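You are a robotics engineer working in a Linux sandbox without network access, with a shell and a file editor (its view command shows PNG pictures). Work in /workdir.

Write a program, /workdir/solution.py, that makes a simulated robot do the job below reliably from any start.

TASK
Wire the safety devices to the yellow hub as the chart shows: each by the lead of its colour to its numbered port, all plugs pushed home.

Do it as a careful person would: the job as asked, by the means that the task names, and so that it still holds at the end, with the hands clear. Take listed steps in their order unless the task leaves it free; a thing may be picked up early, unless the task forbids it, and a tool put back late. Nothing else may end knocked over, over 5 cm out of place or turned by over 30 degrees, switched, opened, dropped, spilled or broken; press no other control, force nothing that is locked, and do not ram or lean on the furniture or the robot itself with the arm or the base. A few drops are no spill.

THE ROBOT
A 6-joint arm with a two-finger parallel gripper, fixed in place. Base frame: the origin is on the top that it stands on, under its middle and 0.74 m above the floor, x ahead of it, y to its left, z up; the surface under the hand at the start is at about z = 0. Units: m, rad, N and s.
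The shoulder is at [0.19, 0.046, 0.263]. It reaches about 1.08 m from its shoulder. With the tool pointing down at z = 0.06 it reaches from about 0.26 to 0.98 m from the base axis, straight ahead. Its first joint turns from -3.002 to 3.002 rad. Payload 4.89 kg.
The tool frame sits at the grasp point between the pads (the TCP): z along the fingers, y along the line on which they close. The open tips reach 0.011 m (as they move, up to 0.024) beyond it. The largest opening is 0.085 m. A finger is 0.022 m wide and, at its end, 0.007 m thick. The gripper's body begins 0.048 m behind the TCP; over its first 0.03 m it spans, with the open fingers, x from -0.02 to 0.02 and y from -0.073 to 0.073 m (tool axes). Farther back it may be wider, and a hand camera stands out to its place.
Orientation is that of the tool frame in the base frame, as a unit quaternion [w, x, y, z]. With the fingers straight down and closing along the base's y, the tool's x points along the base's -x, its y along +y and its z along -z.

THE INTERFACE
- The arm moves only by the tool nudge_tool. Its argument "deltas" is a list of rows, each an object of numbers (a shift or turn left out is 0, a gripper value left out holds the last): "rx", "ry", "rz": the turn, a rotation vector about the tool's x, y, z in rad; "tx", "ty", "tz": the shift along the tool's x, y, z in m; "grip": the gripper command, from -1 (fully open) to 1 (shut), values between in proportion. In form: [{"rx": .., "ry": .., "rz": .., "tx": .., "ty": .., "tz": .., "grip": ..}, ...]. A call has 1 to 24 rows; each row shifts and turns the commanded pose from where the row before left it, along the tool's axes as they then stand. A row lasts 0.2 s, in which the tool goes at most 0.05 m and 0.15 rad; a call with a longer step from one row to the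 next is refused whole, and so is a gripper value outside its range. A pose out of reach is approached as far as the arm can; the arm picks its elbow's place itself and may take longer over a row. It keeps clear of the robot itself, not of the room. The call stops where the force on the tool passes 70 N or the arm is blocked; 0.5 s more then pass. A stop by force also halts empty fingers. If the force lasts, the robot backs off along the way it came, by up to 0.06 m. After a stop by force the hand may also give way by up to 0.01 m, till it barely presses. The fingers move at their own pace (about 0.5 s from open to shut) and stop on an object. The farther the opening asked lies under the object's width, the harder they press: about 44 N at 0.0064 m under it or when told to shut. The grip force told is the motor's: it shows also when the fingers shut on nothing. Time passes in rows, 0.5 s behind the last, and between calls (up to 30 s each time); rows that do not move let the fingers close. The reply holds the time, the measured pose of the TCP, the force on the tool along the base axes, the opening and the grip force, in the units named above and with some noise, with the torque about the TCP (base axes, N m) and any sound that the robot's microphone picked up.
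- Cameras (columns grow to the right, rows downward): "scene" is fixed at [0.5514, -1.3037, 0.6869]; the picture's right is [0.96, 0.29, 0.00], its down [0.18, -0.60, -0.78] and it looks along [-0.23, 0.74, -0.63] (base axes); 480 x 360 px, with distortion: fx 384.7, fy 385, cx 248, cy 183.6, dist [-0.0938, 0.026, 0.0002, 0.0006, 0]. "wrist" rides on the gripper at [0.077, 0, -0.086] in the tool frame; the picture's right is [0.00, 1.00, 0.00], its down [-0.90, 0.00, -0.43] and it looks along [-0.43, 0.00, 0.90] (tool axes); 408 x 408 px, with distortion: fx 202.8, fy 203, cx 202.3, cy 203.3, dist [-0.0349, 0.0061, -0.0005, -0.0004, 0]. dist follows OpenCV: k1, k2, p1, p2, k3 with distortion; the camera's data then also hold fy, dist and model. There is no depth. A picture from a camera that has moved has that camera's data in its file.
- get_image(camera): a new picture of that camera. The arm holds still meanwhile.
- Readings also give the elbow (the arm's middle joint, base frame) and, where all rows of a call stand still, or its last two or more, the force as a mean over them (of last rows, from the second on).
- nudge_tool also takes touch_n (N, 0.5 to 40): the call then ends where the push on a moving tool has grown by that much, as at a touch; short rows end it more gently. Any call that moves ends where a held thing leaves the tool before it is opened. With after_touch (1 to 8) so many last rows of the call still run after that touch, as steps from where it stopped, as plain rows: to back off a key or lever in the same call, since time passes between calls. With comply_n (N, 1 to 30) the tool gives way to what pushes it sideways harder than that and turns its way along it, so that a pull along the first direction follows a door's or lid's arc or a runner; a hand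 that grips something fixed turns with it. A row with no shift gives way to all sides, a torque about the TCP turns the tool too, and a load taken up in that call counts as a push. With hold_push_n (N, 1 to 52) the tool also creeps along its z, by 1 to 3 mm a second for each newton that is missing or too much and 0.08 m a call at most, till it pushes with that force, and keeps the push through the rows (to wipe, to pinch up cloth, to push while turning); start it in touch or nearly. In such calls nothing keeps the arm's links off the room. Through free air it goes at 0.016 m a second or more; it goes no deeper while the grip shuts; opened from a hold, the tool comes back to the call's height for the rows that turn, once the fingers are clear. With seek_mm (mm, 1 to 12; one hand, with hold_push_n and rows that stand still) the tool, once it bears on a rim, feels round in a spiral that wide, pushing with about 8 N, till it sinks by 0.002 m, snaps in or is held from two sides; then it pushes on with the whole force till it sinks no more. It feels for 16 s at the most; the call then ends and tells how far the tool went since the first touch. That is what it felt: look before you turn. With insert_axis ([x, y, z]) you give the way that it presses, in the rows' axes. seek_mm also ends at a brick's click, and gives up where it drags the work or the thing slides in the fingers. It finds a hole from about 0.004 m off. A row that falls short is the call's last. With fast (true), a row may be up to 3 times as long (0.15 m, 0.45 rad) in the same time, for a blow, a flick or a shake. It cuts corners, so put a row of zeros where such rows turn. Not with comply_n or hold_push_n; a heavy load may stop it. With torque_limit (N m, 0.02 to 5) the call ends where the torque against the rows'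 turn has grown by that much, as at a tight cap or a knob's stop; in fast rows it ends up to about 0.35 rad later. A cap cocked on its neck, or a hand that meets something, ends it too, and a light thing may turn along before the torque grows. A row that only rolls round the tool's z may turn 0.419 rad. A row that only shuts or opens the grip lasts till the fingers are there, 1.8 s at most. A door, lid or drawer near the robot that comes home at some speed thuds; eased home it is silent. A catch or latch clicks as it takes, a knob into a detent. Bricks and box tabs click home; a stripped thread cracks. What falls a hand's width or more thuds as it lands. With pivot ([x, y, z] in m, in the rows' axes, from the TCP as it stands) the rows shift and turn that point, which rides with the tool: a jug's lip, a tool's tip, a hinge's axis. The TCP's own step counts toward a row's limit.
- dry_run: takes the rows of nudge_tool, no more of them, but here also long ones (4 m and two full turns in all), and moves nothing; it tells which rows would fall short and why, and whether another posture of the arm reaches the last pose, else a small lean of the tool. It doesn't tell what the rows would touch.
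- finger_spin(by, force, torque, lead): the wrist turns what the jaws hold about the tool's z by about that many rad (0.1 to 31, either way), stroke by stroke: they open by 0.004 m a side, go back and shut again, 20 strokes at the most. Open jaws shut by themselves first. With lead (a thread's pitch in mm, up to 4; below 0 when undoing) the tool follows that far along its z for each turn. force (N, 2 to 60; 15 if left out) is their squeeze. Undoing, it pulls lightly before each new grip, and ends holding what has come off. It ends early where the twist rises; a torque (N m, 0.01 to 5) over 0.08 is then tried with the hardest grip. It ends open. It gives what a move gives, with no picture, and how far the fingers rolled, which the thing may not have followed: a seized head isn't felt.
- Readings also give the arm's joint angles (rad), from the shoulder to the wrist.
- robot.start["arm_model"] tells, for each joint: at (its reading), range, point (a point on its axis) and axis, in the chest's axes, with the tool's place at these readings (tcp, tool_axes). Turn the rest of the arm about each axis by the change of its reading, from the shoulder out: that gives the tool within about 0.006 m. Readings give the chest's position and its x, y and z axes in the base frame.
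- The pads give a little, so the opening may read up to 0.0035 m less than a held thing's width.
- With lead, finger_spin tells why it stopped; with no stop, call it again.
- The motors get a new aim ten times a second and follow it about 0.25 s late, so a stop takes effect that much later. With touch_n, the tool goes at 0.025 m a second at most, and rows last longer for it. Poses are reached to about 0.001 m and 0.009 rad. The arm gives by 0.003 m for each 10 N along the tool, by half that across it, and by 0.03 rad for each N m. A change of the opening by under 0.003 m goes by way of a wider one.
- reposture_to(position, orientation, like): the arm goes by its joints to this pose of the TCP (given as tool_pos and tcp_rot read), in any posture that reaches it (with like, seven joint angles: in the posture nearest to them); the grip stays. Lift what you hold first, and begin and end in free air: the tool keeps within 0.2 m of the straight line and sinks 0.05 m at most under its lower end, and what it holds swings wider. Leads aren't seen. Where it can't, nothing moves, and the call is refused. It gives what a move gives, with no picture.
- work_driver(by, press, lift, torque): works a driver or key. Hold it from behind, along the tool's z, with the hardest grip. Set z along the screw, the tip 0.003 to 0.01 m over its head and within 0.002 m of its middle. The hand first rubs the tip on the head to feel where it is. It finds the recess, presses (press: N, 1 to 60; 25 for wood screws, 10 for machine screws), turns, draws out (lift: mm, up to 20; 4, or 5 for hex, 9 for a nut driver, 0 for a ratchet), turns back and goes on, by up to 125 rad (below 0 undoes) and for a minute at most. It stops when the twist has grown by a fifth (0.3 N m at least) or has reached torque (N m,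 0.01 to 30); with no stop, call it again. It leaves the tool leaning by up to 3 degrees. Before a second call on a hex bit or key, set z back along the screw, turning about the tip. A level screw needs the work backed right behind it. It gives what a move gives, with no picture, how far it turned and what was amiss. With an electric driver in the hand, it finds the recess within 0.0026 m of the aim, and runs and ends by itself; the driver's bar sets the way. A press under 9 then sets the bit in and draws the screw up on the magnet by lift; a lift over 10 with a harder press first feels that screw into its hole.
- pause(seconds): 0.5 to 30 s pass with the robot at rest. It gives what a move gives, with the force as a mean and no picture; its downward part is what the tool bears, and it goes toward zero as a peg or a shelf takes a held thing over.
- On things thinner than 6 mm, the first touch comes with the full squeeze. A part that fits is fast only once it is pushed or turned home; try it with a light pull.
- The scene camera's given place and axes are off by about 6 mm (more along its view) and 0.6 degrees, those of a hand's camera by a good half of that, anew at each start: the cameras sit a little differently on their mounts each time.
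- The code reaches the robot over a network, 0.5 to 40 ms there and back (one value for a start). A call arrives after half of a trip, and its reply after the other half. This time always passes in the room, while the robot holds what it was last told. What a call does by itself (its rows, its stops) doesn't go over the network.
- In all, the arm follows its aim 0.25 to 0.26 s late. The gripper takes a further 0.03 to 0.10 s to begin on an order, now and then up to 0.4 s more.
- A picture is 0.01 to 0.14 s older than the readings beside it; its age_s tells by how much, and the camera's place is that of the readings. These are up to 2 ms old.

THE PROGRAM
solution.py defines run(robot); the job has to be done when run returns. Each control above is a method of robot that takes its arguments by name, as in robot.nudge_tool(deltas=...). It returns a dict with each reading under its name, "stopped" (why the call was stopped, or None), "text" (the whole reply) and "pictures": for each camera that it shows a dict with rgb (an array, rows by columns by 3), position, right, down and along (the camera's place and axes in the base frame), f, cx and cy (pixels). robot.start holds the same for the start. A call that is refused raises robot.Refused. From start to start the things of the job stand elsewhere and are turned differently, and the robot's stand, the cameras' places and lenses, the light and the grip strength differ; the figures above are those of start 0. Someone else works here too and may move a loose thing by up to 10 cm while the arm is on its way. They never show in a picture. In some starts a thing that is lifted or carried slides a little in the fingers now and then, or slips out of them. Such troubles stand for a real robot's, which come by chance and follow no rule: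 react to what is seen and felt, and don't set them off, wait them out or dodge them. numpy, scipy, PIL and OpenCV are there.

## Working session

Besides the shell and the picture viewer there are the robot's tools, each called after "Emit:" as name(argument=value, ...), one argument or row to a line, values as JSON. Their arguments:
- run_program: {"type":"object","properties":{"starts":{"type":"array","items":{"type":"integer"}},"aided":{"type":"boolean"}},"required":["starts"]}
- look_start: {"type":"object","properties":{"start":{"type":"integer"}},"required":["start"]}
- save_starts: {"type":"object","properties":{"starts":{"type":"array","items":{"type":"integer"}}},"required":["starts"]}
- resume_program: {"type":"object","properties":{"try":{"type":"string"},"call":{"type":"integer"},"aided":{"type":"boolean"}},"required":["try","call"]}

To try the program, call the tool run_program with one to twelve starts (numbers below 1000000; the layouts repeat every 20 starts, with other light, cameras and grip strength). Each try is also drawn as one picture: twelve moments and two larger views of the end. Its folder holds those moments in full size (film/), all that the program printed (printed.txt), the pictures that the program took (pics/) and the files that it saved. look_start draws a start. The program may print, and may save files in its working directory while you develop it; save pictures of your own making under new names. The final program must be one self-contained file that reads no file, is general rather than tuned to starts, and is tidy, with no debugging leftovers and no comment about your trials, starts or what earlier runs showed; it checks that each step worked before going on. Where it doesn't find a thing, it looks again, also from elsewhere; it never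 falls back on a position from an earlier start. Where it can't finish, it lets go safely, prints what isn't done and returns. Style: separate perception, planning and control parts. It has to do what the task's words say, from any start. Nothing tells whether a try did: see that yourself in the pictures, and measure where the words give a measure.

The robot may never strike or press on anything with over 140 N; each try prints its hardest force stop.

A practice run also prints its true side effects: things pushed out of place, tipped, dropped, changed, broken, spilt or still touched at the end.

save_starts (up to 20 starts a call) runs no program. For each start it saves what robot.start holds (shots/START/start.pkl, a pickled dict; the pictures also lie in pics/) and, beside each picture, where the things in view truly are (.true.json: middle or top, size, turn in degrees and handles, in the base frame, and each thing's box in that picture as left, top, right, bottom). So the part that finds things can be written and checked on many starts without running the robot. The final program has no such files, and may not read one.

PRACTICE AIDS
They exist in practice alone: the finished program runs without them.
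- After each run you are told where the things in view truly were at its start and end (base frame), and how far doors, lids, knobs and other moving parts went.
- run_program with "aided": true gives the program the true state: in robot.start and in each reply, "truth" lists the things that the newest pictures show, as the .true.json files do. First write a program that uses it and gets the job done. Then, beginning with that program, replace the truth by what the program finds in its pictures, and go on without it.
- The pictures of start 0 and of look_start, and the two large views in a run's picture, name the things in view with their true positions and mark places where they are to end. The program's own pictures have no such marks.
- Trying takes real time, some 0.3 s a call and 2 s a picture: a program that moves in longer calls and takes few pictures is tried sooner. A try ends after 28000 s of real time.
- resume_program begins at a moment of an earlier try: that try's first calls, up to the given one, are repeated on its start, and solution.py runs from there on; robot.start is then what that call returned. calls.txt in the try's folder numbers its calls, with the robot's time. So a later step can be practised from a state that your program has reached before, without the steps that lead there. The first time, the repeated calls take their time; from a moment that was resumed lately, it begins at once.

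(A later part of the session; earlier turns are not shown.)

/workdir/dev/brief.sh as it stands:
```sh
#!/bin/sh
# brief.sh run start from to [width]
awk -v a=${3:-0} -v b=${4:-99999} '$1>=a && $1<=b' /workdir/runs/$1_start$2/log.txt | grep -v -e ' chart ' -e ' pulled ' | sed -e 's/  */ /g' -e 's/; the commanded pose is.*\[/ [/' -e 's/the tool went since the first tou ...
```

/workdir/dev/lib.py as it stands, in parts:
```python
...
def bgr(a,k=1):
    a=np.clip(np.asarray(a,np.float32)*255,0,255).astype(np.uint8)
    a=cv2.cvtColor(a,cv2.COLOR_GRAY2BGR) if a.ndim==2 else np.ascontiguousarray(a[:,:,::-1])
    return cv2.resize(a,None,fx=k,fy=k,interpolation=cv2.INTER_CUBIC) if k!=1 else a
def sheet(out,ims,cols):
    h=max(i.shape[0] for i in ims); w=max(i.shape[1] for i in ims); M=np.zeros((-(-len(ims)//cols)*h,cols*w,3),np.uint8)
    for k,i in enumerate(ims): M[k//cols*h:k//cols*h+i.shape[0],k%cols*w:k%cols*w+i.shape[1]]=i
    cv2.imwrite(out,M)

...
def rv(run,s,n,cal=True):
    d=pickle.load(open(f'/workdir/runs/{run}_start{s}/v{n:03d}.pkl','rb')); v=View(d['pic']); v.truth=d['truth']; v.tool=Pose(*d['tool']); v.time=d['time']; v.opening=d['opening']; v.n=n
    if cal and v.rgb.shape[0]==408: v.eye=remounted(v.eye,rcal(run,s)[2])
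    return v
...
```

```bash
cd /workdir && cat src/e_job.py
```

```text
# ======================================================================================
# The job
# ======================================================================================

AJAR = 0.024
CARRY_HEIGHT = 0.13
# Where loose plugs are looked for, and where they may be put down, in the board frame.
SEARCH_SPOTS = ([-0.03, 0, 0.02], [0.01, -0.3, 0], [0.01, 0.34, 0], [-0.16, -0.42, 0], [0.02, 0.5, 0],
                [-0.2, 0.22, 0], [-0.22, -0.18, 0], [0.05, -0.5, 0])
RESTING_SPOTS = np.vstack([grid((-0.02, 0.04, 0.1), (-0.36, -0.31, -0.26, 0.26, 0.31, 0.36), [0]),
                           grid([0.105], np.linspace(-0.2, 0.2, 9), [0])])


class Job:
    """Knows what is plugged in where, and works through the steps that are left."""

    def __init__(self, robot):
        self.arm = Arm(robot)
        self.board = self.chart = None
        self.mount = np.zeros(6)
        self.leads = []
        self.in_port, self.in_device = set(), set()
        self.last_seen = {}
        self.failed_grasps = []
        self.explained_pops = 0
        self.held = None

    # ---- Moving and looking

    @property
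    def back(self):
        return self.board.yaw + np.pi

    def port(self, lead):
        return self.board.to_base(PORTS[lead.port])

    def socket(self, lead):
        return self.board.to_base(SOCKETS[lead.device])

    def anchor(self, lead):
        """Where the cable leaves the lead's device, if it is plugged in there."""
        return self.socket(lead) + 0.045 * UP if lead in self.in_device else None

    def planner(self, without=None):
        """A planner that knows the seated plugs, but for those of the lead `without`."""
        occupied = [PORTS[lead.port] for lead in self.in_port - {without}]
        occupied += [SOCKETS[lead.device] for lead in self.in_device - {without}]
        return Planner(self.board, furniture(self.board, self.chart, occupied))

    def hand(self, opening=0.0):
        hand = hand_spheres(max(self.arm.opening, opening))
        return hand if self.held is None else np.vstack([hand, plug_spheres(self.held)])

    def travel(self, goal, *then, opening=None, anchor=None):
        way = self.planner().way(self.arm.aim, goal, self.hand(opening or 0), anchor)
        if way is None:
            raise Setback("no free way for the arm")
        self.arm.move(*way, *then, opening=opening, step=0.04 if self.held is None else 0.03)

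    def view(self):
        view = self.arm.picture()
        view.eye = remounted(view.eye, self.mount)
        return view

    def view_from(self, pose):
        self.travel(pose)
        return self.view()

    def views_from(self, poses):
        return [self.view_from(pose) for pose in sorted(poses, key=lambda pose: np.linalg.norm(pose.p - self.arm.pose.p))]

    def views_of(self, target, distance):
        """Two views of the target, side by side, from a place that the arm can get to."""
        planner, hand = self.planner(), self.hand()
        options = grid([0.15, 0.4, 0.65, 0.9, -0.15], [0, 0.5, -0.5, 1.0, -1.0, 1.6, -1.6], [0, 0.05])
        for pitch, swing, more in sorted(options, key=lambda o: abs(o[0] - 0.15) + 0.5 * abs(o[1]) + 4 * o[2]):
            middle = looking_at(target, distance + more, self.back + swing, pitch)
            pair = [middle.shifted(side * 0.055 * middle.R[:, 1]) for side in (-1, 1)]
            if all(planner.clearance(pose, hand) > 0.02 for pose in pair):
                return self.views_from(pair)
        raise Setback("no place to look from")

    # ---- Getting to know the bench

    def survey(self):
        arm = self.arm
        arm.move(arm.pose.shifted(max(0, 0.36 - arm.pose.p[2]) * UP), opening=AJAR)
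        self.board = find_board(arm.picture("scene"))
        self.measure_board()
        self.read_leads()
        for spot in SEARCH_SPOTS[1:3]:
            views = self.views_of(self.board.to_base(spot), 0.4)
            for lead in self.leads:
                plugs = [] if lead in self.last_seen else self.loose_plugs(lead, views)
                if plugs and plugs[0].quality > 0.77:
                    self.last_seen[lead] = np.mean([plug.middle for plug in plugs], 0)

    def measure_board(self):
        self.mount = np.zeros(6)
        views = [self.view_from(looking_at(self.board.to_base([-0.09, 0, 0.04]), 0.36, self.back, 0.55))]
        self.board = snap_to_sockets(views[0], find_board(views[0]) or self.board)
        for distance, swing, pitch in ((0.25, 0.7, 0.55), (0.25, 0, 1.05), (0.25, -0.7, 0.55), (0.24, 0, 0.05)):
            target = self.board.to_base([-0.04, 0, 0.04])
            views.append(self.view_from(looking_at(target, distance, self.back + swing, pitch)))
        self.board, self.mount, agreement = calibrate(views, self.board)
        log("board", self.board.p, np.degrees(self.board.yaw), self.mount, agreement)
        if agreement < 0.5:
            raise Setback("the sockets were not seen well enough")

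    def read_leads(self):
        view = self.view_from(looking_at(self.board.to_base([-0.3, 0, 0.11]), 0.38, self.back, 0.95))
        self.chart = find_chart(view, self.board)
        self.leads, margin = read_chart(view, self.chart)
        log("chart", self.board.to_local(self.chart.p), margin, [tuple(lead) for lead in self.leads])

    # ---- Finding a plug

    def loose_plugs(self, lead, views):
        """The lead's plugs in these views that are in no socket."""
        seats = [seated_plug(self.socket(lead)).middle] * (lead in self.in_device)
        plugs = [plug for plug in find_plugs(views, self.board, self.chart, lead.colour)
                 if all(np.linalg.norm(seat - plug.middle) > 0.02 for seat in seats)]
        plugs = [plug for plug in plugs[:2 - len(seats)] if plug.quality > plugs[0].quality - 0.12]
        log_plugs(self, lead, views, plugs)
        return plugs

    def locate(self, lead):
        """Looks where the lead was last seen, then elsewhere. Returns its loose plugs and the views."""
        last, anchor = self.last_seen.get(lead), self.anchor(lead)
        spots = [spot for spot in self.board.to_base(SEARCH_SPOTS)
                 if anchor is None or np.linalg.norm(spot - anchor) < LEAD_REACH + 0.1]
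        looks = [(spot, 0.36) for spot in spots]
        if last is not None:
            looks = [(last, 0.3)] + sorted(looks, key=lambda look: np.linalg.norm(look[0] - last))
        sightings = []
        for target, distance in looks:
            try:
                views = self.views_of(target, distance)
            except Setback:
                continue
            plugs = self.loose_plugs(lead, views)
            if plugs:
                sightings.append((plugs[0].quality, plugs, views))
                if plugs[0].quality > 0.77:
                    break
        quality, plugs, views = max(sightings, key=lambda sighting: sighting[0], default=(0, [], []))
        if quality < 0.68:
            return [], views
        self.last_seen[lead] = plugs[0].middle
        return plugs, views

    def choose_grasp(self, plugs, views):
        """The best grasp and whether it serves for the port. The plug nearer to the hub is preferred."""
        options = []
        for for_port, detour in ((True, 0.0), (False, 2.0)):
            if all(cost > detour + 0.5 for cost, _, _ in options):
                search = GraspSearch(self.planner(), views, self.failed_grasps, for_port)
                options += [(grasp.cost + detour + 8 * (np.linalg.norm(grasp.plug.middle - self.board.p)
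                                                        - min(np.linalg.norm(plug.middle - self.board.p) for plug in plugs)),
                             grasp, for_port) for grasp in map(search.best, plugs) if grasp]
        return min(options, key=lambda option: option[0], default=(0, None, False))[1:]

    def inspect(self, lead, grasp):
        """Looks at the plug closely from both sides. Returns it as now seen, and the views."""
        planner, hand, poses = self.planner(), self.hand(), []
        for side in (-1, 1):
            for sideways, back in ((0.1, 0.11), (0.07, 0.11), (0.07, 0.15), (0.04, 0.11), (0, 0.11), (0, HOVER)):
                pose = grasp.pose.backed(back).shifted(side * sideways * grasp.pose.R[:, 1])
                if planner.clearance(pose, hand) > 0.02 and pose.p[2] > 0.09:
                    poses.append(pose)
                    break
        views = self.views_from(poses or [grasp.pose.backed(HOVER)])
        plug = refine_plug([PlugSight(view, lead.colour) for view in views], self.board, grasp.plug.numbers)
        log_plugs(self, lead, views, [plug])
        if plug.quality < 0.62:
            raise Setback(f"the {lead.colour} plug is not where it seemed to be")
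        return plug, views

    # ---- Picking up and putting down

    def pick(self, lead, grasp, views):
        """Takes a last look from just above the plug, then grips it."""
        arm = self.arm
        self.travel(grasp.pose.backed(HOVER), opening=grasp.opening)
        self.failed_grasps.append(grasp.pose)
        sights = [PlugSight(view, lead.colour) for view in views + [self.view()]]
        plug = refine_plug(sights, self.board, grasp.plug.numbers)
        last = sights[-1].score(plug.numbers[None])[0]
        log_plugs(self, lead, [sight.view for sight in sights], [plug], last)
        if last < 0.55 or np.linalg.norm(plug.middle - grasp.plug.middle) > 0.005:
            raise Setback(f"the {lead.colour} plug is no longer where it was seen")
        pose = grasp.pose.shifted((plug.middle - grasp.plug.middle) * [1, 1, 0])
        arm.move(pose.backed(0.014), step=0.02)
        if not arm.creep(pose):
            log("touched", arm.pose.to_local(pose.p), arm.force)
            arm.move(arm.pose.backed(0.0012), step=0.004)
        log_grasp(self, grasp, pose)
        if arm.pose.to_local(pose.p)[2] > grasp.margin - 0.0005:
            raise Setback(f"the fingers did not get around the {lead.colour} plug")
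        arm.grip(0)
        on_cable = np.linalg.norm(arm.pose.to_base([0, 0, FINGER_END]) - plug.tip) > 0.05
        if not (0.002 if on_cable else 0.0115) < arm.opening < 0.0165:
            raise Setback(f"the grip on the {lead.colour} plug failed")
        self.held = in_hand(plug, arm.pose)
        self.failed_grasps.pop()
        self.lift()

    def lift(self):
        """Takes the hand up, as near to the carrying height as the arm gets."""
        planner, hand, start = self.planner(), self.hand(), self.arm.aim.backed(0.03)
        radius = np.hypot(*(start.p - SHOULDER)[:2])
        inward = unit((start.p - SHOULDER) * [1, 1, 0]) * np.sign(0.6 - radius)
        for part, shift in itertools.product((1, 0.6, 0.3), (0, 0.04, 0.08)):
            top = start.shifted(part * max(CARRY_HEIGHT - start.p[2], 0) * UP + shift * inward)
            if planner.clearance(top, hand) > 0.01 and planner.is_free(start, top, hand, 0.01):
                return self.arm.move(start, top, step=0.025)
        return self.arm.move(start, step=0.02)

    def let_go(self):
        self.held = None
        self.arm.grip(max(AJAR, self.arm.opening))
        self.lift()

    def resting_pose(self, lead, views):
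        """A tool pose that lays the held plug where it can be gripped well for the port."""
        planner, hand, anchor = self.planner(), self.hand(), self.anchor(lead)
        search = GraspSearch(planner, [], [], True)
        here, axis = self.arm.pose.to_base(self.held.middle), self.arm.pose.R @ self.held.axis
        options = []
        for spot, swing in itertools.product(self.board.to_base(RESTING_SPOTS), rad(np.arange(-90, 91, 30))):
            lying = Plug(spot + PLUG_RADIUS * UP, heading(self.board.yaw + swing), 1.0)
            if anchor is None or 0.15 < np.linalg.norm(spot - anchor) < LEAD_REACH - 0.07:
                room = level_frame(*spot[:2], self.board.yaw + swing).to_base(
                    grid(np.linspace(-0.03, 0.03, 5), np.linspace(-0.025, 0.025, 9), [0.004]))
                away = axis if anchor is None else unit(spot - anchor)
                options.append((np.linalg.norm(spot - here) + 0.08 * angle_between(lying.axis, away)
                                + 0.6 * clutter(views, self.board, room).mean(), lying))
        for _, lying in sorted(options, key=lambda option: option[0])[:60]:
            grasp = search.best(lying)
            for slope in (0, 0.4, 0.8, 1.2) if grasp and grasp.cost < 0.7 else ():
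                pose = laid_down(lying.middle - PLUG_RADIUS * UP, lying.numbers[3], slope, self.held, hand)
                if min(planner.clearance(pose.shifted(height * UP), hand_spheres(0.03)) for height in (0.002, 0.06)) > 0:
                    return pose
        raise Setback(f"no place to put the {lead.colour} plug down")

    def put_down(self, lead, views=()):
        pose = self.resting_pose(lead, views)
        self.travel(pose.shifted(0.06 * UP), pose.shifted(0.015 * UP), anchor=self.anchor(lead))
        self.arm.creep(pose)
        self.last_seen[lead] = self.arm.pose.to_base(self.held.middle)
        log("put down", self.board.to_local(self.last_seen[lead]))
        self.let_go()

    # ---- Plugging in and pulling out

    def is_holding(self):
        return 0.0115 < self.arm.opening < 0.0165

    def push_home(self, socket, yaw):
        """Inserts the held plug, which is over the socket. Returns whether it snapped in."""
        arm = self.arm
        pose = upright_over(socket, self.held, yaw)
        for seek in (4, 8):
            arm.move(pose.shifted(0.012 * UP), step=0.015)
            if not self.is_holding():
                raise Setback("the plug is no longer between the fingers")
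            log_held(self)
            snapped = arm.press_down(28, seek)
            log_push(self, pose, snapped)
            sunk = pose.p[2] - arm.pose.p[2]
            if not snapped and sunk > 0.005 and self.is_holding():
                snapped = self.press_again(socket, yaw)
            if snapped:
                return True
            arm.move(arm.aim.shifted(0.018 * UP), step=0.006)
        return False

    def press_again(self, socket, yaw):
        """Takes a fresh grip on a plug that stands partly in the socket and pushes it home."""
        arm = self.arm
        pitch = np.arccos(-arm.pose.R[2, 2])
        arm.grip(0.02)
        arm.creep(around_seated(socket, yaw, pitch).shifted(0.003 * UP))
        arm.grip(0)
        self.held = in_hand(seated_plug(socket + 0.003 * UP), arm.pose)
        if not self.is_holding():
            raise Setback("the plug fell over at the socket")
        before = arm.pose
        snapped = arm.press_down(35, 1)
        log_push(self, before, snapped)
        return snapped

    def pull_out(self, socket):
        """Draws the seated plug that the fingers are around."""
        arm = self.arm
        arm.grip(0)
        if not self.is_holding():
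            raise Setback("the seated plug was not gripped")
        self.held = in_hand(seated_plug(socket), arm.pose)
        self.explained_pops += 1
        arm.move(arm.aim.shifted(0.016 * UP), step=0.005)
        log("pulled", arm.opening)
        if arm.sounds["pop"] < self.explained_pops:
            self.explained_pops -= 1
            self.held = None
            raise Setback("the seated plug did not come out")

    def come_around(self, lead, socket, pitch):
        """Brings the open fingers around a seated plug of the lead, along their length."""
        pose = around_seated(socket, self.back, pitch)
        self.travel(pose.backed(HOVER), opening=AJAR)
        self.arm.move(pose.backed(0.03), step=0.02)
        if not self.arm.creep(pose, step=0.005):
            raise Setback(f"the fingers did not get around the seated {lead.colour} plug")

    def plug_into_port(self, lead):
        """Puts the held plug into the lead's port; the fingers stay around it."""
        pose = upright_over(self.port(lead), self.held, self.back)
        entries = [pose.shifted(ahead * self.board.R[:, 0] + 0.05 * UP) for ahead in (0.05, 0.025, 0)]
        entry = next((entry for entry in entries if posture_for(entry) is not None), entries[-1])
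        self.travel(entry, pose.shifted(0.025 * UP), anchor=self.anchor(lead))
        self.last_seen[lead] = self.port(lead)
        if not self.push_home(self.port(lead), self.back):
            raise Setback(f"the {lead.colour} plug did not go into its port")
        self.in_port.add(lead)
        self.held = None
        self.arm.grip(AJAR)

    def plug_into_device(self, lead):
        """Takes the plug, which is held from above, to the lead's device and inserts it."""
        arm = self.arm
        pose = upright_over(self.socket(lead), self.held, self.back)
        above = pose.shifted(0.08 * UP)
        arm.move(arm.aim.shifted(max(0, above.p[2] - arm.aim.p[2]) * UP), above, step=0.03)
        if not self.push_home(self.socket(lead), self.back):
            raise Setback(f"the {lead.colour} plug did not go into its device")
        self.in_device.add(lead)
        self.held = None
        arm.grip(AJAR)
        arm.move(arm.aim.backed(0.06), arm.aim.backed(0.11).shifted(0.03 * self.board.R[:, 0]), step=0.025)

    def move_to_device(self, lead):
        """Takes a grip from above on the plug in the port and moves it to the device."""
        arm, port = self.arm, self.port(lead)
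        pitch = np.arccos(-arm.pose.R[2, 2])
        if np.linalg.norm(around_seated(port, self.back, pitch).p - arm.pose.p) > 0.02:
            pitch = rad(70)
            self.come_around(lead, port, pitch)
        arm.move(*[around_seated(port, self.back, p) for p in np.linspace(pitch, rad(10), 5)[1:]], step=0.02)
        self.pull_out(port)
        self.in_port.discard(lead)
        self.plug_into_device(lead)

    def lay_out_again(self, lead):
        """Lifts the lead by its device plug, so that its other end comes down in front of the hub."""
        log("lay out again")
        arm, socket = self.arm, self.socket(lead)
        self.come_around(lead, socket, rad(10))
        self.pull_out(socket)
        self.in_device.discard(lead)
        along = SOCKETS[lead.device][1] + 0.14 * np.sign(PORTS[lead.port][1] - SOCKETS[lead.device][1])
        spot = self.board.to_base([0.09, along, 0])
        arm.move(arm.aim.shifted(0.1 * UP), step=0.03)
        self.travel(Pose(spot + 0.44 * UP, arm.aim.R), Pose(spot + 0.3 * UP, arm.aim.R))
        self.last_seen[lead] = spot
        self.plug_into_device(lead)

    # ---- Checking

    def check_seats(self):
        """Looks whether the plugs that were put in are still there, and pushes home those that rose."""
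        self.explained_pops = self.arm.sounds["pop"]
        target = self.board.to_base([-0.05, 0, 0.06])
        views = self.views_from([looking_at(target, 0.25, self.back + swing, pitch)
                                 for swing, pitch in ((-0.45, 0.95), (0, 1.1), (0.45, 0.95))])
        for seated, place, pitch in ((self.in_port, self.port, rad(70)), (self.in_device, self.socket, rad(10))):
            for lead in list(seated):
                quality, height = fit_seated(views, place(lead), lead.colour)
                log("seat", lead.colour, place.__name__, round(quality, 2), round(height * 1000, 1))
                if quality < 0.55:
                    seated.discard(lead)
                    self.last_seen[lead] = place(lead)

    # ---- The whole

    def is_wired(self, lead):
        return lead in self.in_port and lead in self.in_device

    def crossing(self, lead):
        """How far the lead has to cross the board. Those that cross farthest go first."""
        side = np.sign(self.board.to_local(self.last_seen.get(lead, self.board.p))[1])
        return -side * SOCKETS[lead.device][1]

    def advance(self, lead):
        """Does the next step of a lead."""
        if lead in self.in_port:
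            return self.move_to_device(lead)
        plugs, views = self.locate(lead)
        grasp, for_port = self.choose_grasp(plugs, views)
        if grasp is not None:
            plug, close_views = self.inspect(lead, grasp)
            views = views + close_views
            grasp, for_port = self.choose_grasp([plug], views)
        if grasp is None:
            if lead not in self.in_device:
                raise Setback(f"no {lead.colour} plug was found that can be gripped")
            return self.lay_out_again(lead)
        side = np.sign(self.board.to_local(grasp.plug.middle)[1])
        self.pick(lead, grasp, close_views)
        if not for_port:
            return self.put_down(lead, views)
        self.plug_into_port(lead)
        if lead in self.in_device:
            self.arm.move(self.arm.aim.backed(0.06), step=0.025)
        else:
            self.last_seen[lead] = self.board.to_base([0, SOCKETS[lead.device][1] + 0.22 * side, 0.01])

    def recover(self, lead):
        """Frees the hand after a setback, putting down what it holds."""
        if self.held is not None and self.arm.opening < 0.002:
            self.last_seen[lead] = self.arm.pose.p * [1, 1, 0]
        elif self.held is not None:
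            try:
                self.lift()
                return self.put_down(lead)
            except Setback as setback:
                log("SETBACK2", setback)
        try:
            self.let_go()
        except Setback as setback:
            log("SETBACK3", setback)

    def wire(self, lead):
        for _ in range(9):
            if self.is_wired(lead):
                break
            try:
                log("==", lead.colour, lead in self.in_port, lead in self.in_device)
                self.advance(lead)
                if self.arm.sounds["pop"] > self.explained_pops and self.is_wired(lead):
                    self.check_seats()
            except Setback as setback:
                log("SETBACK", setback)
                self.recover(lead)

    def work(self):
        self.survey()
        order = sorted(self.leads, key=self.crossing, reverse=True)
        for _ in range(2):
            for lead in order:
                self.wire(lead)
            self.check_seats()
            if all(map(self.is_wired, order)):
                break
        print("done", len(self.in_port), len(self.in_device))


def run(robot):
    Job(robot).work()
```

```bash
cd /workdir && sh dev/brief.sh 011 5 0 9999 150 | head -190
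```

```text
 14.0 p6 board [ 0.5666 -0.1543 -0.0006] 45.00812066346289 [-0.0016 0.0001 0.0042 -0. -0.0039 0.0038] 0.9666666666666667
 24.2 p9 see red | -69 -423 6 y7 s-0 q0.91 (e -0.3 -0.9 -0.6 s0) | -74 -381 6 y8 s0 q0.90 (e -0.6 -0.3 -0.6 s0) 
 24.2 p9 see green | 19 234 16 y3 s-2 q0.80 (e 7.6 -10.9 9.3 s0) | 17 288 7 y8 s0 q0.79 (e -0.6 -1.0 -0.6 s0) 
 24.2 p9 see blue | 51 -390 6 y-11 s0 q0.87 (e -1.2 -0.4 -0.6 s0) | 59 -350 7 y-8 s-0 q0.87 (e -0.4 -0.4 -0.6 s1) 
 24.2 p9 see orange truth [(array([0.093, 0.411, 0.008]), 90), (array([0.081, 0.451, 0.008]), 90)] 
 24.2 p9 see white | 116 -274 7 y28 s-0 q0.91 (e -0.8 -1.9 -0.6 s0) | 94 -237 6 y27 s-0 q0.91 (e -0.6 -1.2 -0.6 s0) 
 24.2 p9 see purple 
 36.9 p11 see orange | 75 448 7 y16 s0 q0.90 (e -0.0 -1.4 -0.6 s0) | 87 408 7 y17 s0 q0.90 (e -0.2 -1.2 -0.6 s0) 
 36.9 p11 see purple | 116 255 6 y5 s-0 q0.86 | 112 297 7 y5 s0 q0.85 
 36.9 p11 == green False False
 43.4 p13 see green | 21 248 7 y6 s-0 q0.86 (e -0.8 -0.1 -0.6 s0) | 18 290 7 y5 s-0 q0.85 (e -0.9 0.1 -0.6 s0) 
 50.1 p15 see green | 21 248 6 y5 s0 q0.86 (e -0.9 -0.2 -0.6 s0) 
 52.2 p16 hov green | 21 248 7 y6 s0 q0.85 (e -0.8 -0.0 -0.6 s0) last 0.83
 55.5 p16 * row 5: the force on the tool changed by as much as was asked; the com [0.2, -0.2, 1.7]
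 55.5 p16 touched [-0.0005 -0.0002 0.0033] [ 0.2 -0.2 1.7]
 56.5 p16 grasp 0.8 s85 r-0 m5.0 w29 off [-0.1 -0.5 4.2] [-0.1 0.1 -0.6]
 73.3 p17 pushed OK [ -1.2 -0.7 -18.4] [ 0.6 -0.4 -1.4] 0 0.0146 
 74.7 p17 == green True False
 81.1 p17 * heard: pop [0.6, -0.5, -0.6]
 94.5 p18 pushed OK [ 0.1 0.4 -17.8] [ 0.3 0.4 -0.5] 0 0.014 
 97.7 p18 == green False True
 101.5 p20 see green | -1 159 19 y59 s9 q0.88 (e -0.3 -0.6 -0.4 s11) 
 108.2 p22 see green | -1 159 19 y60 s10 q0.85 (e -0.3 -0.7 0.5 s11) 
 110.2 p23 hov green | -1 159 19 y60 s10 q0.86 (e -0.2 -0.7 0.4 s11) last 0.89
 113.4 p23 * row 5: the force on the tool changed by as much as was asked; the com [-0.3, -0.6, 1.7]
 113.4 p23 touched [-0.0008 0.0003 0.0054] [-0.3 -0.6 1.7]
 114.4 p23 grasp 0.5 s85 r-0 m6.0 w29 off [-0.7 0.2 6.1] [-0.1 0. -0.6]
 114.4 p23 SETBACK the fingers did not get around the green plug
 116.8 p23 == green False True
 121.4 p25 see green | -3 159 14 y52 s0 q0.87 (e -0.2 -1.1 -0.6 s0) 
 129.5 p27 see green | -2 160 15 y52 s0 q0.86 (e -0.1 -0.7 -0.6 s0) 
 132.5 p28 hov green | -2 160 14 y52 s-0 q0.87 (e -0.2 -0.7 -0.6 s0) last 0.89
 135.5 p28 * row 4: the force on the tool changed by as much as was asked; the com [-0.4, 0.6, 3.2]
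 135.5 p28 touched [-0. 0.002 0.0077] [-0.4 0.6 3.2]
 136.4 p28 grasp 1.5 s85 r-0 m5.0 w29 off [-0. 2. 8.9] [-0.2 -0.5 0.9]
 136.4 p28 SETBACK the fingers did not get around the green plug
 138.9 p28 == green False True
 143.3 p30 see green | -2 159 15 y53 s0 q0.88 (e 0.3 -0.7 -1.6 s2) 
 155.2 p32 see green | -3 159 17 y51 s2 q0.86 (e -0.1 -1.3 0.3 s2) 
 158.8 p33 hov green | -3 159 17 y51 s2 q0.87 (e -0.2 -1.2 0.4 s2) last 0.89
 162.2 p33 * row 5: the force on the tool changed by as much as was asked; the com [-0.9, -0.3, 1.4]
 162.2 p33 touched [-0.0009 0.0002 0.0015] [-0.9 -0.3 1.4]
 163.1 p33 grasp 1.3 s85 r-7 m4.0 w29 off [-0.9 0.2 1.9] [ 0.2 -0.2 0.9]
 164.1 p33 * [0.3, -2.6, 12.2]
 173.5 p33 SETBACK the plug is no longer between the fingers
 181.1 p33 put down [0.1046 0.0497 0.0103]
 183.8 p33 == green False True
 185.6 p33 * heard: thud, thud [-0.3, -0.4, -0.5]
 187.0 p35 see green | -4 171 15 y48 s0 q0.87 (e -1.0 -0.5 -2.6 s8) 
 194.6 p37 see green | -3 169 18 y53 s8 q0.90 (e 0.5 -1.3 0.1 s8) 
 197.4 p38 hov green | -3 169 18 y53 s8 q0.91 (e 0.4 -1.3 0.2 s8) last 0.92
 200.5 p38 grasp 0.8 s85 r-0 m5.0 w29 off [-0.5 -0.7 0.3] [-0.1 0. 0. ]
 217.6 p39 pushed OK [ -0.5 -0.2 -17.3] [ 0.4 0.4 -0.6] 0 0.0142 
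 219.9 p39 == white False False
 224.8 p41 see white | 95 -237 7 y27 s-0 q0.93 (e -0.6 -0.7 -0.6 s0) | 116 -274 7 y28 s0 q0.93 (e -0.7 -1.5 -0.6 s0) 
 232.1 p43 see white | 95 -237 6 y26 s-0 q0.90 (e -0.5 -0.4 -0.6 s0) 
 233.8 p44 hov white | 95 -237 7 y26 s0 q0.89 (e -0.4 -0.4 -0.6 s0) last 0.89
 237.1 p44 grasp 0.4 s85 r-0 m5.0 w29 off [ 0.5 -0.3 0.9] [0. 0.4 0.1]
 253.7 p45 pushed OK [ -1.1 0. -17.4] [ 1.4 -0.4 -0.5] 1 0.0139 
 254.7 p45 == white True False
 261.1 p45 * heard: pop [0.5, -0.4, -0.9]
 272.4 p46 pushed OK [ -0.6 -0.3 -18.1] [ 0.2 -0.2 -3.4] 3 0.0138 
 275.3 p46 == white False True
 279.1 p48 see white | 30 -138 28 y-29 s32 q0.84 (e -1.3 -0.9 1.7 s33) 
 289.7 p50 see white | 31 -138 27 y-30 s33 q0.90 (e -0.4 -0.1 -0.1 s33) 
 293.9 p51 hov white | 31 -138 26 y-29 s33 q0.89 (e -0.6 -0.2 -0.1 s33) last 0.87
 297.2 p51 grasp 1.1 s75 r17 m5.0 w29 off [-1.7 -0.1 0.2] [-0.3 0.6 -0.8]
 298.2 p51 * [2.6, 5.1, 1.9]
 310.3 p52 pushed OK [ -1.9 -0.4 -17.5] [ 3.3 -0.1 -2.6] 0 0.0139 
 312.8 p52 == blue False False
 319.3 p54 see blue | 77 -267 6 y-25 s0 q0.89 (e -0.6 -0.3 -0.6 s0) | 33 -366 6 y-45 s0 q0.88 (e -1.3 0.0 -0.6 s0) 
 326.6 p56 see blue | 77 -267 6 y-24 s0 q0.87 (e -0.4 -0.4 -0.6 s0) 
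 328.2 p57 hov blue | 77 -267 6 y-24 s0 q0.87 (e -0.3 -0.4 -0.6 s0) last 0.86
 331.6 p57 grasp 0.4 s85 r-0 m5.0 w29 off [-0.3 0.8 -0.4] [0.2 0.8 0.3]
 347.6 p58 pushed OK [ -1.1 0.1 -17.7] [ 0.9 -0. -0. ] 1 0.0144 
 348.5 p58 == blue True False
 354.9 p58 * heard: pop [0.7, -1.1, 0.0]
 364.5 p59 pushed OK [ 0.1 -0.4 -17.5] [ 0.2 0.2 -1. ] 0 0.0143 
 367.4 p59 == blue False True
 371.9 p61 see blue | -40 -203 18 y-38 s24 q0.89 (e -1.3 -0.2 0.1 s29) 
 377.6 p63 see blue | -40 -203 19 y-37 s28 q0.90 (e -1.0 -0.7 0.4 s29) 
 379.2 p64 hov blue | -40 -203 19 y-38 s27 q0.87 (e -1.0 -0.5 0.5 s29) last 0.83
 382.3 p64 grasp 0.3 s65 r-0 m6.0 w29 off [-0.7 -0.3 1. ] [-0.6 -0.8 -0.8]
 397.4 p65 pushed OK [ 0.9 -0.2 -23.2] [ 0.1 -0.5 -1.1] 1 0.0142 
 400.4 p65 == orange False False
 405.2 p67 see orange | 76 449 6 y17 s0 q0.91 (e -0.1 -0.8 -0.6 s0) | 88 408 6 y17 s0 q0.91 (e -0.0 -0.8 -0.6 s0) 
 410.2 p69 see orange | 88 409 7 y17 s-0 q0.90 (e 0.0 -0.7 -0.6 s0) 
 411.9 p70 hov orange | 88 409 7 y17 s-0 q0.90 (e -0.1 -0.6 -0.6 s0) last 0.90
 415.2 p70 grasp 0.4 s85 r-0 m5.0 w29 off [-0.7 0.9 0.3] [-0.1 0.3 -0.8]
 432.1 p71 * row 3: the force on the tool passed its limit at 70 N (the readings a [-0.4, 0.0, 1.3]
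 432.1 p71 pushed OK [ -1.3 -0.4 -17.9] [ 0.8 -0.2 -0.6] 4 0.0144 
 433.0 p71 == orange True False
 439.4 p71 * heard: pop [-0.3, -0.3, -0.4]
 448.9 p72 pushed OK [ 0.5 0.4 -13.8] [-0.3 -0. -1.4] 0 0.014 
 451.8 p72 == orange False True
 455.6 p74 see orange | -31 206 17 y33 s20 q0.91 (e -0.3 -0.5 0.4 s25) 
 461.6 p76 see orange | -30 206 17 y33 s23 q0.90 (e -0.0 -0.1 -0.3 s25) 
 463.2 p77 hov orange | -30 206 17 y33 s22 q0.89 (e -0.1 -0.1 -0.1 s25) last 0.89
 466.6 p77 grasp 0.3 s75 r-0 m5.0 w29 off [ 0.4 1. -0.2] [ 0.1 1. -0.1]
 483.2 p78 pushed OK [ 0.1 -0.3 -22.9] [ 0.7 -0.6 -1.2] 3 0.014 
 485.5 p78 == red False False
 491.9 p80 see red | -70 -423 7 y6 s0 q0.90 (e -0.7 -1.0 -0.6 s0) | -74 -381 7 y6 s0 q0.89 (e -0.6 -0.7 -0.6 s0) 
 497.7 p82 see red | -74 -381 7 y6 s0 q0.90 (e -0.4 -0.9 -0.6 s0) 
 499.3 p83 hov red | -74 -381 7 y6 s0 q0.90 (e -0.4 -0.7 -0.6 s0) last 0.89
 502.6 p83 grasp 0.4 s85 r-0 m5.0 w29 off [-0.4 -0. -0.5] [-0.2 0.2 -1. ]
 522.2 p84 pushed OK [ -1. -0.3 -17.8] [ 0.7 0.3 -1.2] 4 0.0143 
 523.1 p84 == red True False
 529.5 p84 * heard: pop [-0.2, 0.0, -0.8]
 538.7 p85 pushed NO [ 0.2 0.3 -16.2] [-0.3 0.3 -1.1] 0 0.0139 [' [-0.0004, 0.0005, -0.0125]']
 555.6 p85 pushed OK [ 1.4 -0.1 -4.4] 0.0142 
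 558.4 p85 == red False True
 562.6 p87 see red | -64 -295 7 y-24 s0 q0.90 (e -1.7 0.1 -1.6 s3) 
 569.1 p89 see red | -64 -295 9 y-22 s3 q0.90 (e -1.8 -0.1 0.4 s3) 
 570.7 p90 hov red | -64 -295 9 y-22 s3 q0.90 (e -1.9 -0.1 0.3 s3) last 0.90
 574.0 p90 grasp 0.2 s85 r-0 m5.0 w29 off [ 0.7 0. -0.1] [-0.3 0.8 -0.1]
 590.3 p91 * row 3: the force on the tool passed its limit at 70 N (the readings a [-0.8, 0.9, 3.0]
 590.3 p91 pushed OK [ -0.4 -0.3 -20.1] [-0. -0.2 -1.4] 1 0.0146 
 592.6 p91 == purple False False
 597.6 p93 see purple 
 600.7 p95 see purple 
 603.6 p97 see purple 
 609.3 p99 see purple 
 613.5 p101 see purple | -236 -54 11 y55 s-20 q0.64 | -229 12 18 y87 s3 q0.63 
 618.5 p103 see purple | -223 17 12 y70 s-27 q0.63 | -235 -48 11 y-77 s-36 q0.60 
 623.8 p105 see purple 
 628.2 p107 see purple 
 632.6 p109 see purple 
 632.6 p109 SETBACK no purple plug was found that can be gripped
 634.8 p109 == purple False False
 640.0 p111 see purple 
 643.1 p113 see purple 
 646.0 p115 see purple 
 650.9 p117 see purple | -228 13 12 y76 s10 q0.65 
 655.4 p119 see purple | -228 16 21 y84 s-14 q0.64 | -259 -149 18 y56 s-14 q0.60 
 660.7 p121 see purple | -223 16 12 y72 s-21 q0.61 | -244 -86 12 y-74 s-40 q0.61 
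 665.2 p123 see purple 
 669.0 p125 see purple 
 673.4 p127 see purple 
 673.4 p127 SETBACK no purple plug was found that can be gripped
 675.6 p127 == purple False False
 680.8 p129 see purple 
 683.9 p131 see purple 
 686.7 p133 see purple 
 691.6 p135 see purple | -216 10 35 y105 s48 q0.63 
 695.8 p137 see purple | -233 -44 16 y55 s-19 q0.65 | -229 14 19 y87 s1 q0.63 
 700.9 p139 see purple | -223 14 13 y74 s-13 q0.64 | -230 -27 10 y-80 s-28 q0.62 
 705.5 p141 see purple 
 709.2 p143 see purple 
 713.6 p145 see purple 
 713.6 p145 SETBACK no purple plug was found that can be gripped
 715.8 p145 == purple False False
 721.0 p147 see purple 
 724.1 p149 see purple 
 727.0 p151 see purple 
 732.0 p153 see purple | -232 18 12 y79 s-21 q0.68 
 736.3 p155 see purple | -227 18 26 y84 s-10 q0.64 
 741.6 p157 see purple | -223 -1 12 y-80 s-28 q0.61 | -223 16 13 y71 s-24 q0.60 
 746.1 p159 see purple 
 749.8 p161 see purple 
 754.0 p163 see purple 
 754.0 p163 SETBACK no purple plug was found that can be gripped
 756.3 p163 == purple False False
 761.5 p165 see purple 
 764.6 p167 see purple 
 767.5 p169 see purple 
 772.4 p171 see purple | -226 17 11 y66 s-13 q0.63 
 776.7 p173 see purple | -229 13 20 y87 s3 q0.64 | -245 -112 42 y55 s-17 q0.60 
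 782.0 p175 see purple | -223 13 20 y70 s-28 q0.63 | -238 -63 15 y-77 s-35 q0.61 
 786.4 p177 see purple 
 790.3 p179 see purple 
 794.6 p181 see purple 
 794.6 p181 SETBACK no purple plug was found that can be gripped
 796.7 p181 == purple False False
 802.3 p183 see purple 
 805.4 p185 see purple 
 808.3 p187 see purple 
 813.2 p189 see purple | -231 18 13 y78 s-24 q0.67 | -217 -11 32 y-51 s-34 q0.60 
 817.3 p191 see purple | -235 -48 12 y55 s-19 q0.64 | -227 17 26 y88 s6 q0.63 
 822.6 p193 see purple | -223 16 12 y71 s-29 q0.63 | -230 -28 11 y-78 s-34 q0.62 
 827.1 p195 see purple 
 831.2 p197 see purple 
 835.5 p199 see purple 
 835.5 p199 SETBACK no purple plug was found that can be gripped
 837.6 p199 == purple False False
 843.1 p201 see purple 
 846.1 p203 see purple 
 849.0 p205 see purple 
 854.0 p207 see purple | -231 15 6 y71 s-0 q0.64 | -223 -12 23 y-56 s-32 q0.61 
 858.3 p209 see purple | -229 13 19 y87 s1 q0.64 | -242 -104 49 y55 s-17 q0.60 
 863.5 p211 see purple | -225 -8 10 y-81 s-27 q0.62 | -242 -76 11 y-78 s-35 q0.61 
```

```bash
cd /workdir && cat dev/lib.py && ls runs/011_start5 | head -20 && ls runs/011_start5/film runs/011_start5/pics | head -40
```

```text
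import glob,pickle,json,time,sys,os
exec(''.join(open(f).read() for f in sorted(glob.glob('/workdir/src/[a-e]_*.py'))))
np.set_printoptions(precision=4,suppress=True,linewidth=200)
def survey(s,run='009'):
    out={}
    for f in sorted(glob.glob(f'/workdir/runs/{run}_start{s}/*.pkl')):
        d=pickle.load(open(f,'rb')); v=View(d['pic']); v.truth=d['truth']; v.tool=Pose(*d['tool']); out[d['name']]=v
    return out
def png(f):
    d=json.load(open(f[:-4]+'.json')); d['rgb']=cv2.imread(f)[:,:,::-1].copy(); return View(d)
def bgr(a,k=1):
    a=np.clip(np.asarray(a,np.float32)*255,0,255).astype(np.uint8)
    a=cv2.cvtColor(a,cv2.COLOR_GRAY2BGR) if a.ndim==2 else np.ascontiguousarray(a[:,:,::-1])
    return cv2.resize(a,None,fx=k,fy=k,interpolation=cv2.INTER_CUBIC) if k!=1 else a
def sheet(out,ims,cols):
    h=max(i.shape[0] for i in ims); w=max(i.shape[1] for i in ims); M=np.zeros((-(-len(ims)//cols)*h,cols*w,3),np.uint8)
    for k,i in enumerate(ims): M[k//cols*h:k//cols*h+i.shape[0],k%cols*w:k%cols*w+i.shape[1]]=i
    cv2.imwrite(out,M)

def surveyed(s):
    V=survey(s); b,m=pickle.load(open('/workdir/dev/cal009.pkl','rb'))[s]
    for v in V.values(): v.eye=remounted(v.eye,m)
    return V,Pose(*b)
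def true_plugs(truth,colour):
    out=[]
    for t in truth or []:
        if t['name']==colour+' plug':
            out.append((np.array(t['centre']),rad(t['yaw']-90),t['tilt']))
    return out
def draw(im,view,plug,k=1,col=(0,255,255)):
    a,b=view.project(plug.tip)*k+(k-1)/2,view.project(plug.tip-PLUG_LENGTH*plug.axis)*k+(k-1)/2
    cv2.line(im,tuple(np.round(a).astype(int)),tuple(np.round(b).astype(int)),col,1); cv2.circle(im,tuple(np.round(a).astype(int)),2,(255,0,255),-1)
    cv2.putText(im,'%.2f'%plug.quality,tuple(np.round(b).astype(int)),0,0.4,col,1)

def rv(run,s,n,cal=True):
    d=pickle.load(open(f'/workdir/runs/{run}_start{s}/v{n:03d}.pkl','rb')); v=View(d['pic']); v.truth=d['truth']; v.tool=Pose(*d['tool']); v.time=d['time']; v.opening=d['opening']; v.n=n
    if cal and v.rgb.shape[0]==408: v.eye=remounted(v.eye,rcal(run,s)[2])
    return v
def rcal(run,s):
    c=pickle.load(open(f'/workdir/runs/{run}_start{s}/cal.pk','rb')); return Pose(*c[0]),Pose(*c[1]),c[2]
cal.pk
calls.txt
film
film.png
held017.pk
held018.pk
held039.pk
held045.pk
held046.pk
held052.pk
held058.pk
held059.pk
held065.pk
held071.pk
held072.pk
held078.pk
held084.pk
held085.pk
held091.pk
log.txt
runs/011_start5/film:
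00_0s.png
01_42s.png
02_95s.png
03_134s.png
04_218s.png
05_304s.png
06_490s.png
07_690s.png
08_853s.png
09_997s.png
10_1231s.png
11_1435s.png

runs/011_start5/pics:
000_scene.json
000_scene.png
000_wrist.json
000_wrist.png
002_scene.json
002_scene.png
004_wrist.json
004_wrist.png
007_wrist.json
007_wrist.png
009_wrist.json
009_wrist.png
011_wrist.json
011_wrist.png
014_wrist.json
014_wrist.png
016_wrist.json
016_wrist.png
019_wrist.json
019_wrist.png
021_wrist.json
021_wrist.png
024_wrist.json
024_wrist.png
026_wrist.json
```

```bash
cd /workdir && cat > dev/show.py <<'EOF'
import sys; sys.path.insert(0,'/workdir/dev')
from lib import *
run,s=sys.argv[1],int(sys.argv[2]); ns=[int(x) for x in sys.argv[3].split(',')]; cols=int(sys.argv[4]) if len(sys.argv)>4 else 3; k=float(sys.argv[5]) if len(sys.argv)>5 else 1
ims=[]
for n in ns:
    v=rv(run,s,n); im=bgr(v.rgb,k); cv2.putText(im,'p%d %.0fs'%(n,v.time),(4,im.shape[0]-8),0,0.5,(0,255,255),1); ims.append(im)
sheet('/workdir/tmp/show.png',ims,cols)
EOF
python3 dev/show.py 011 5 12,19,21,23,28,33,34,35,36 3 1.2
```

```text
(no output)
```

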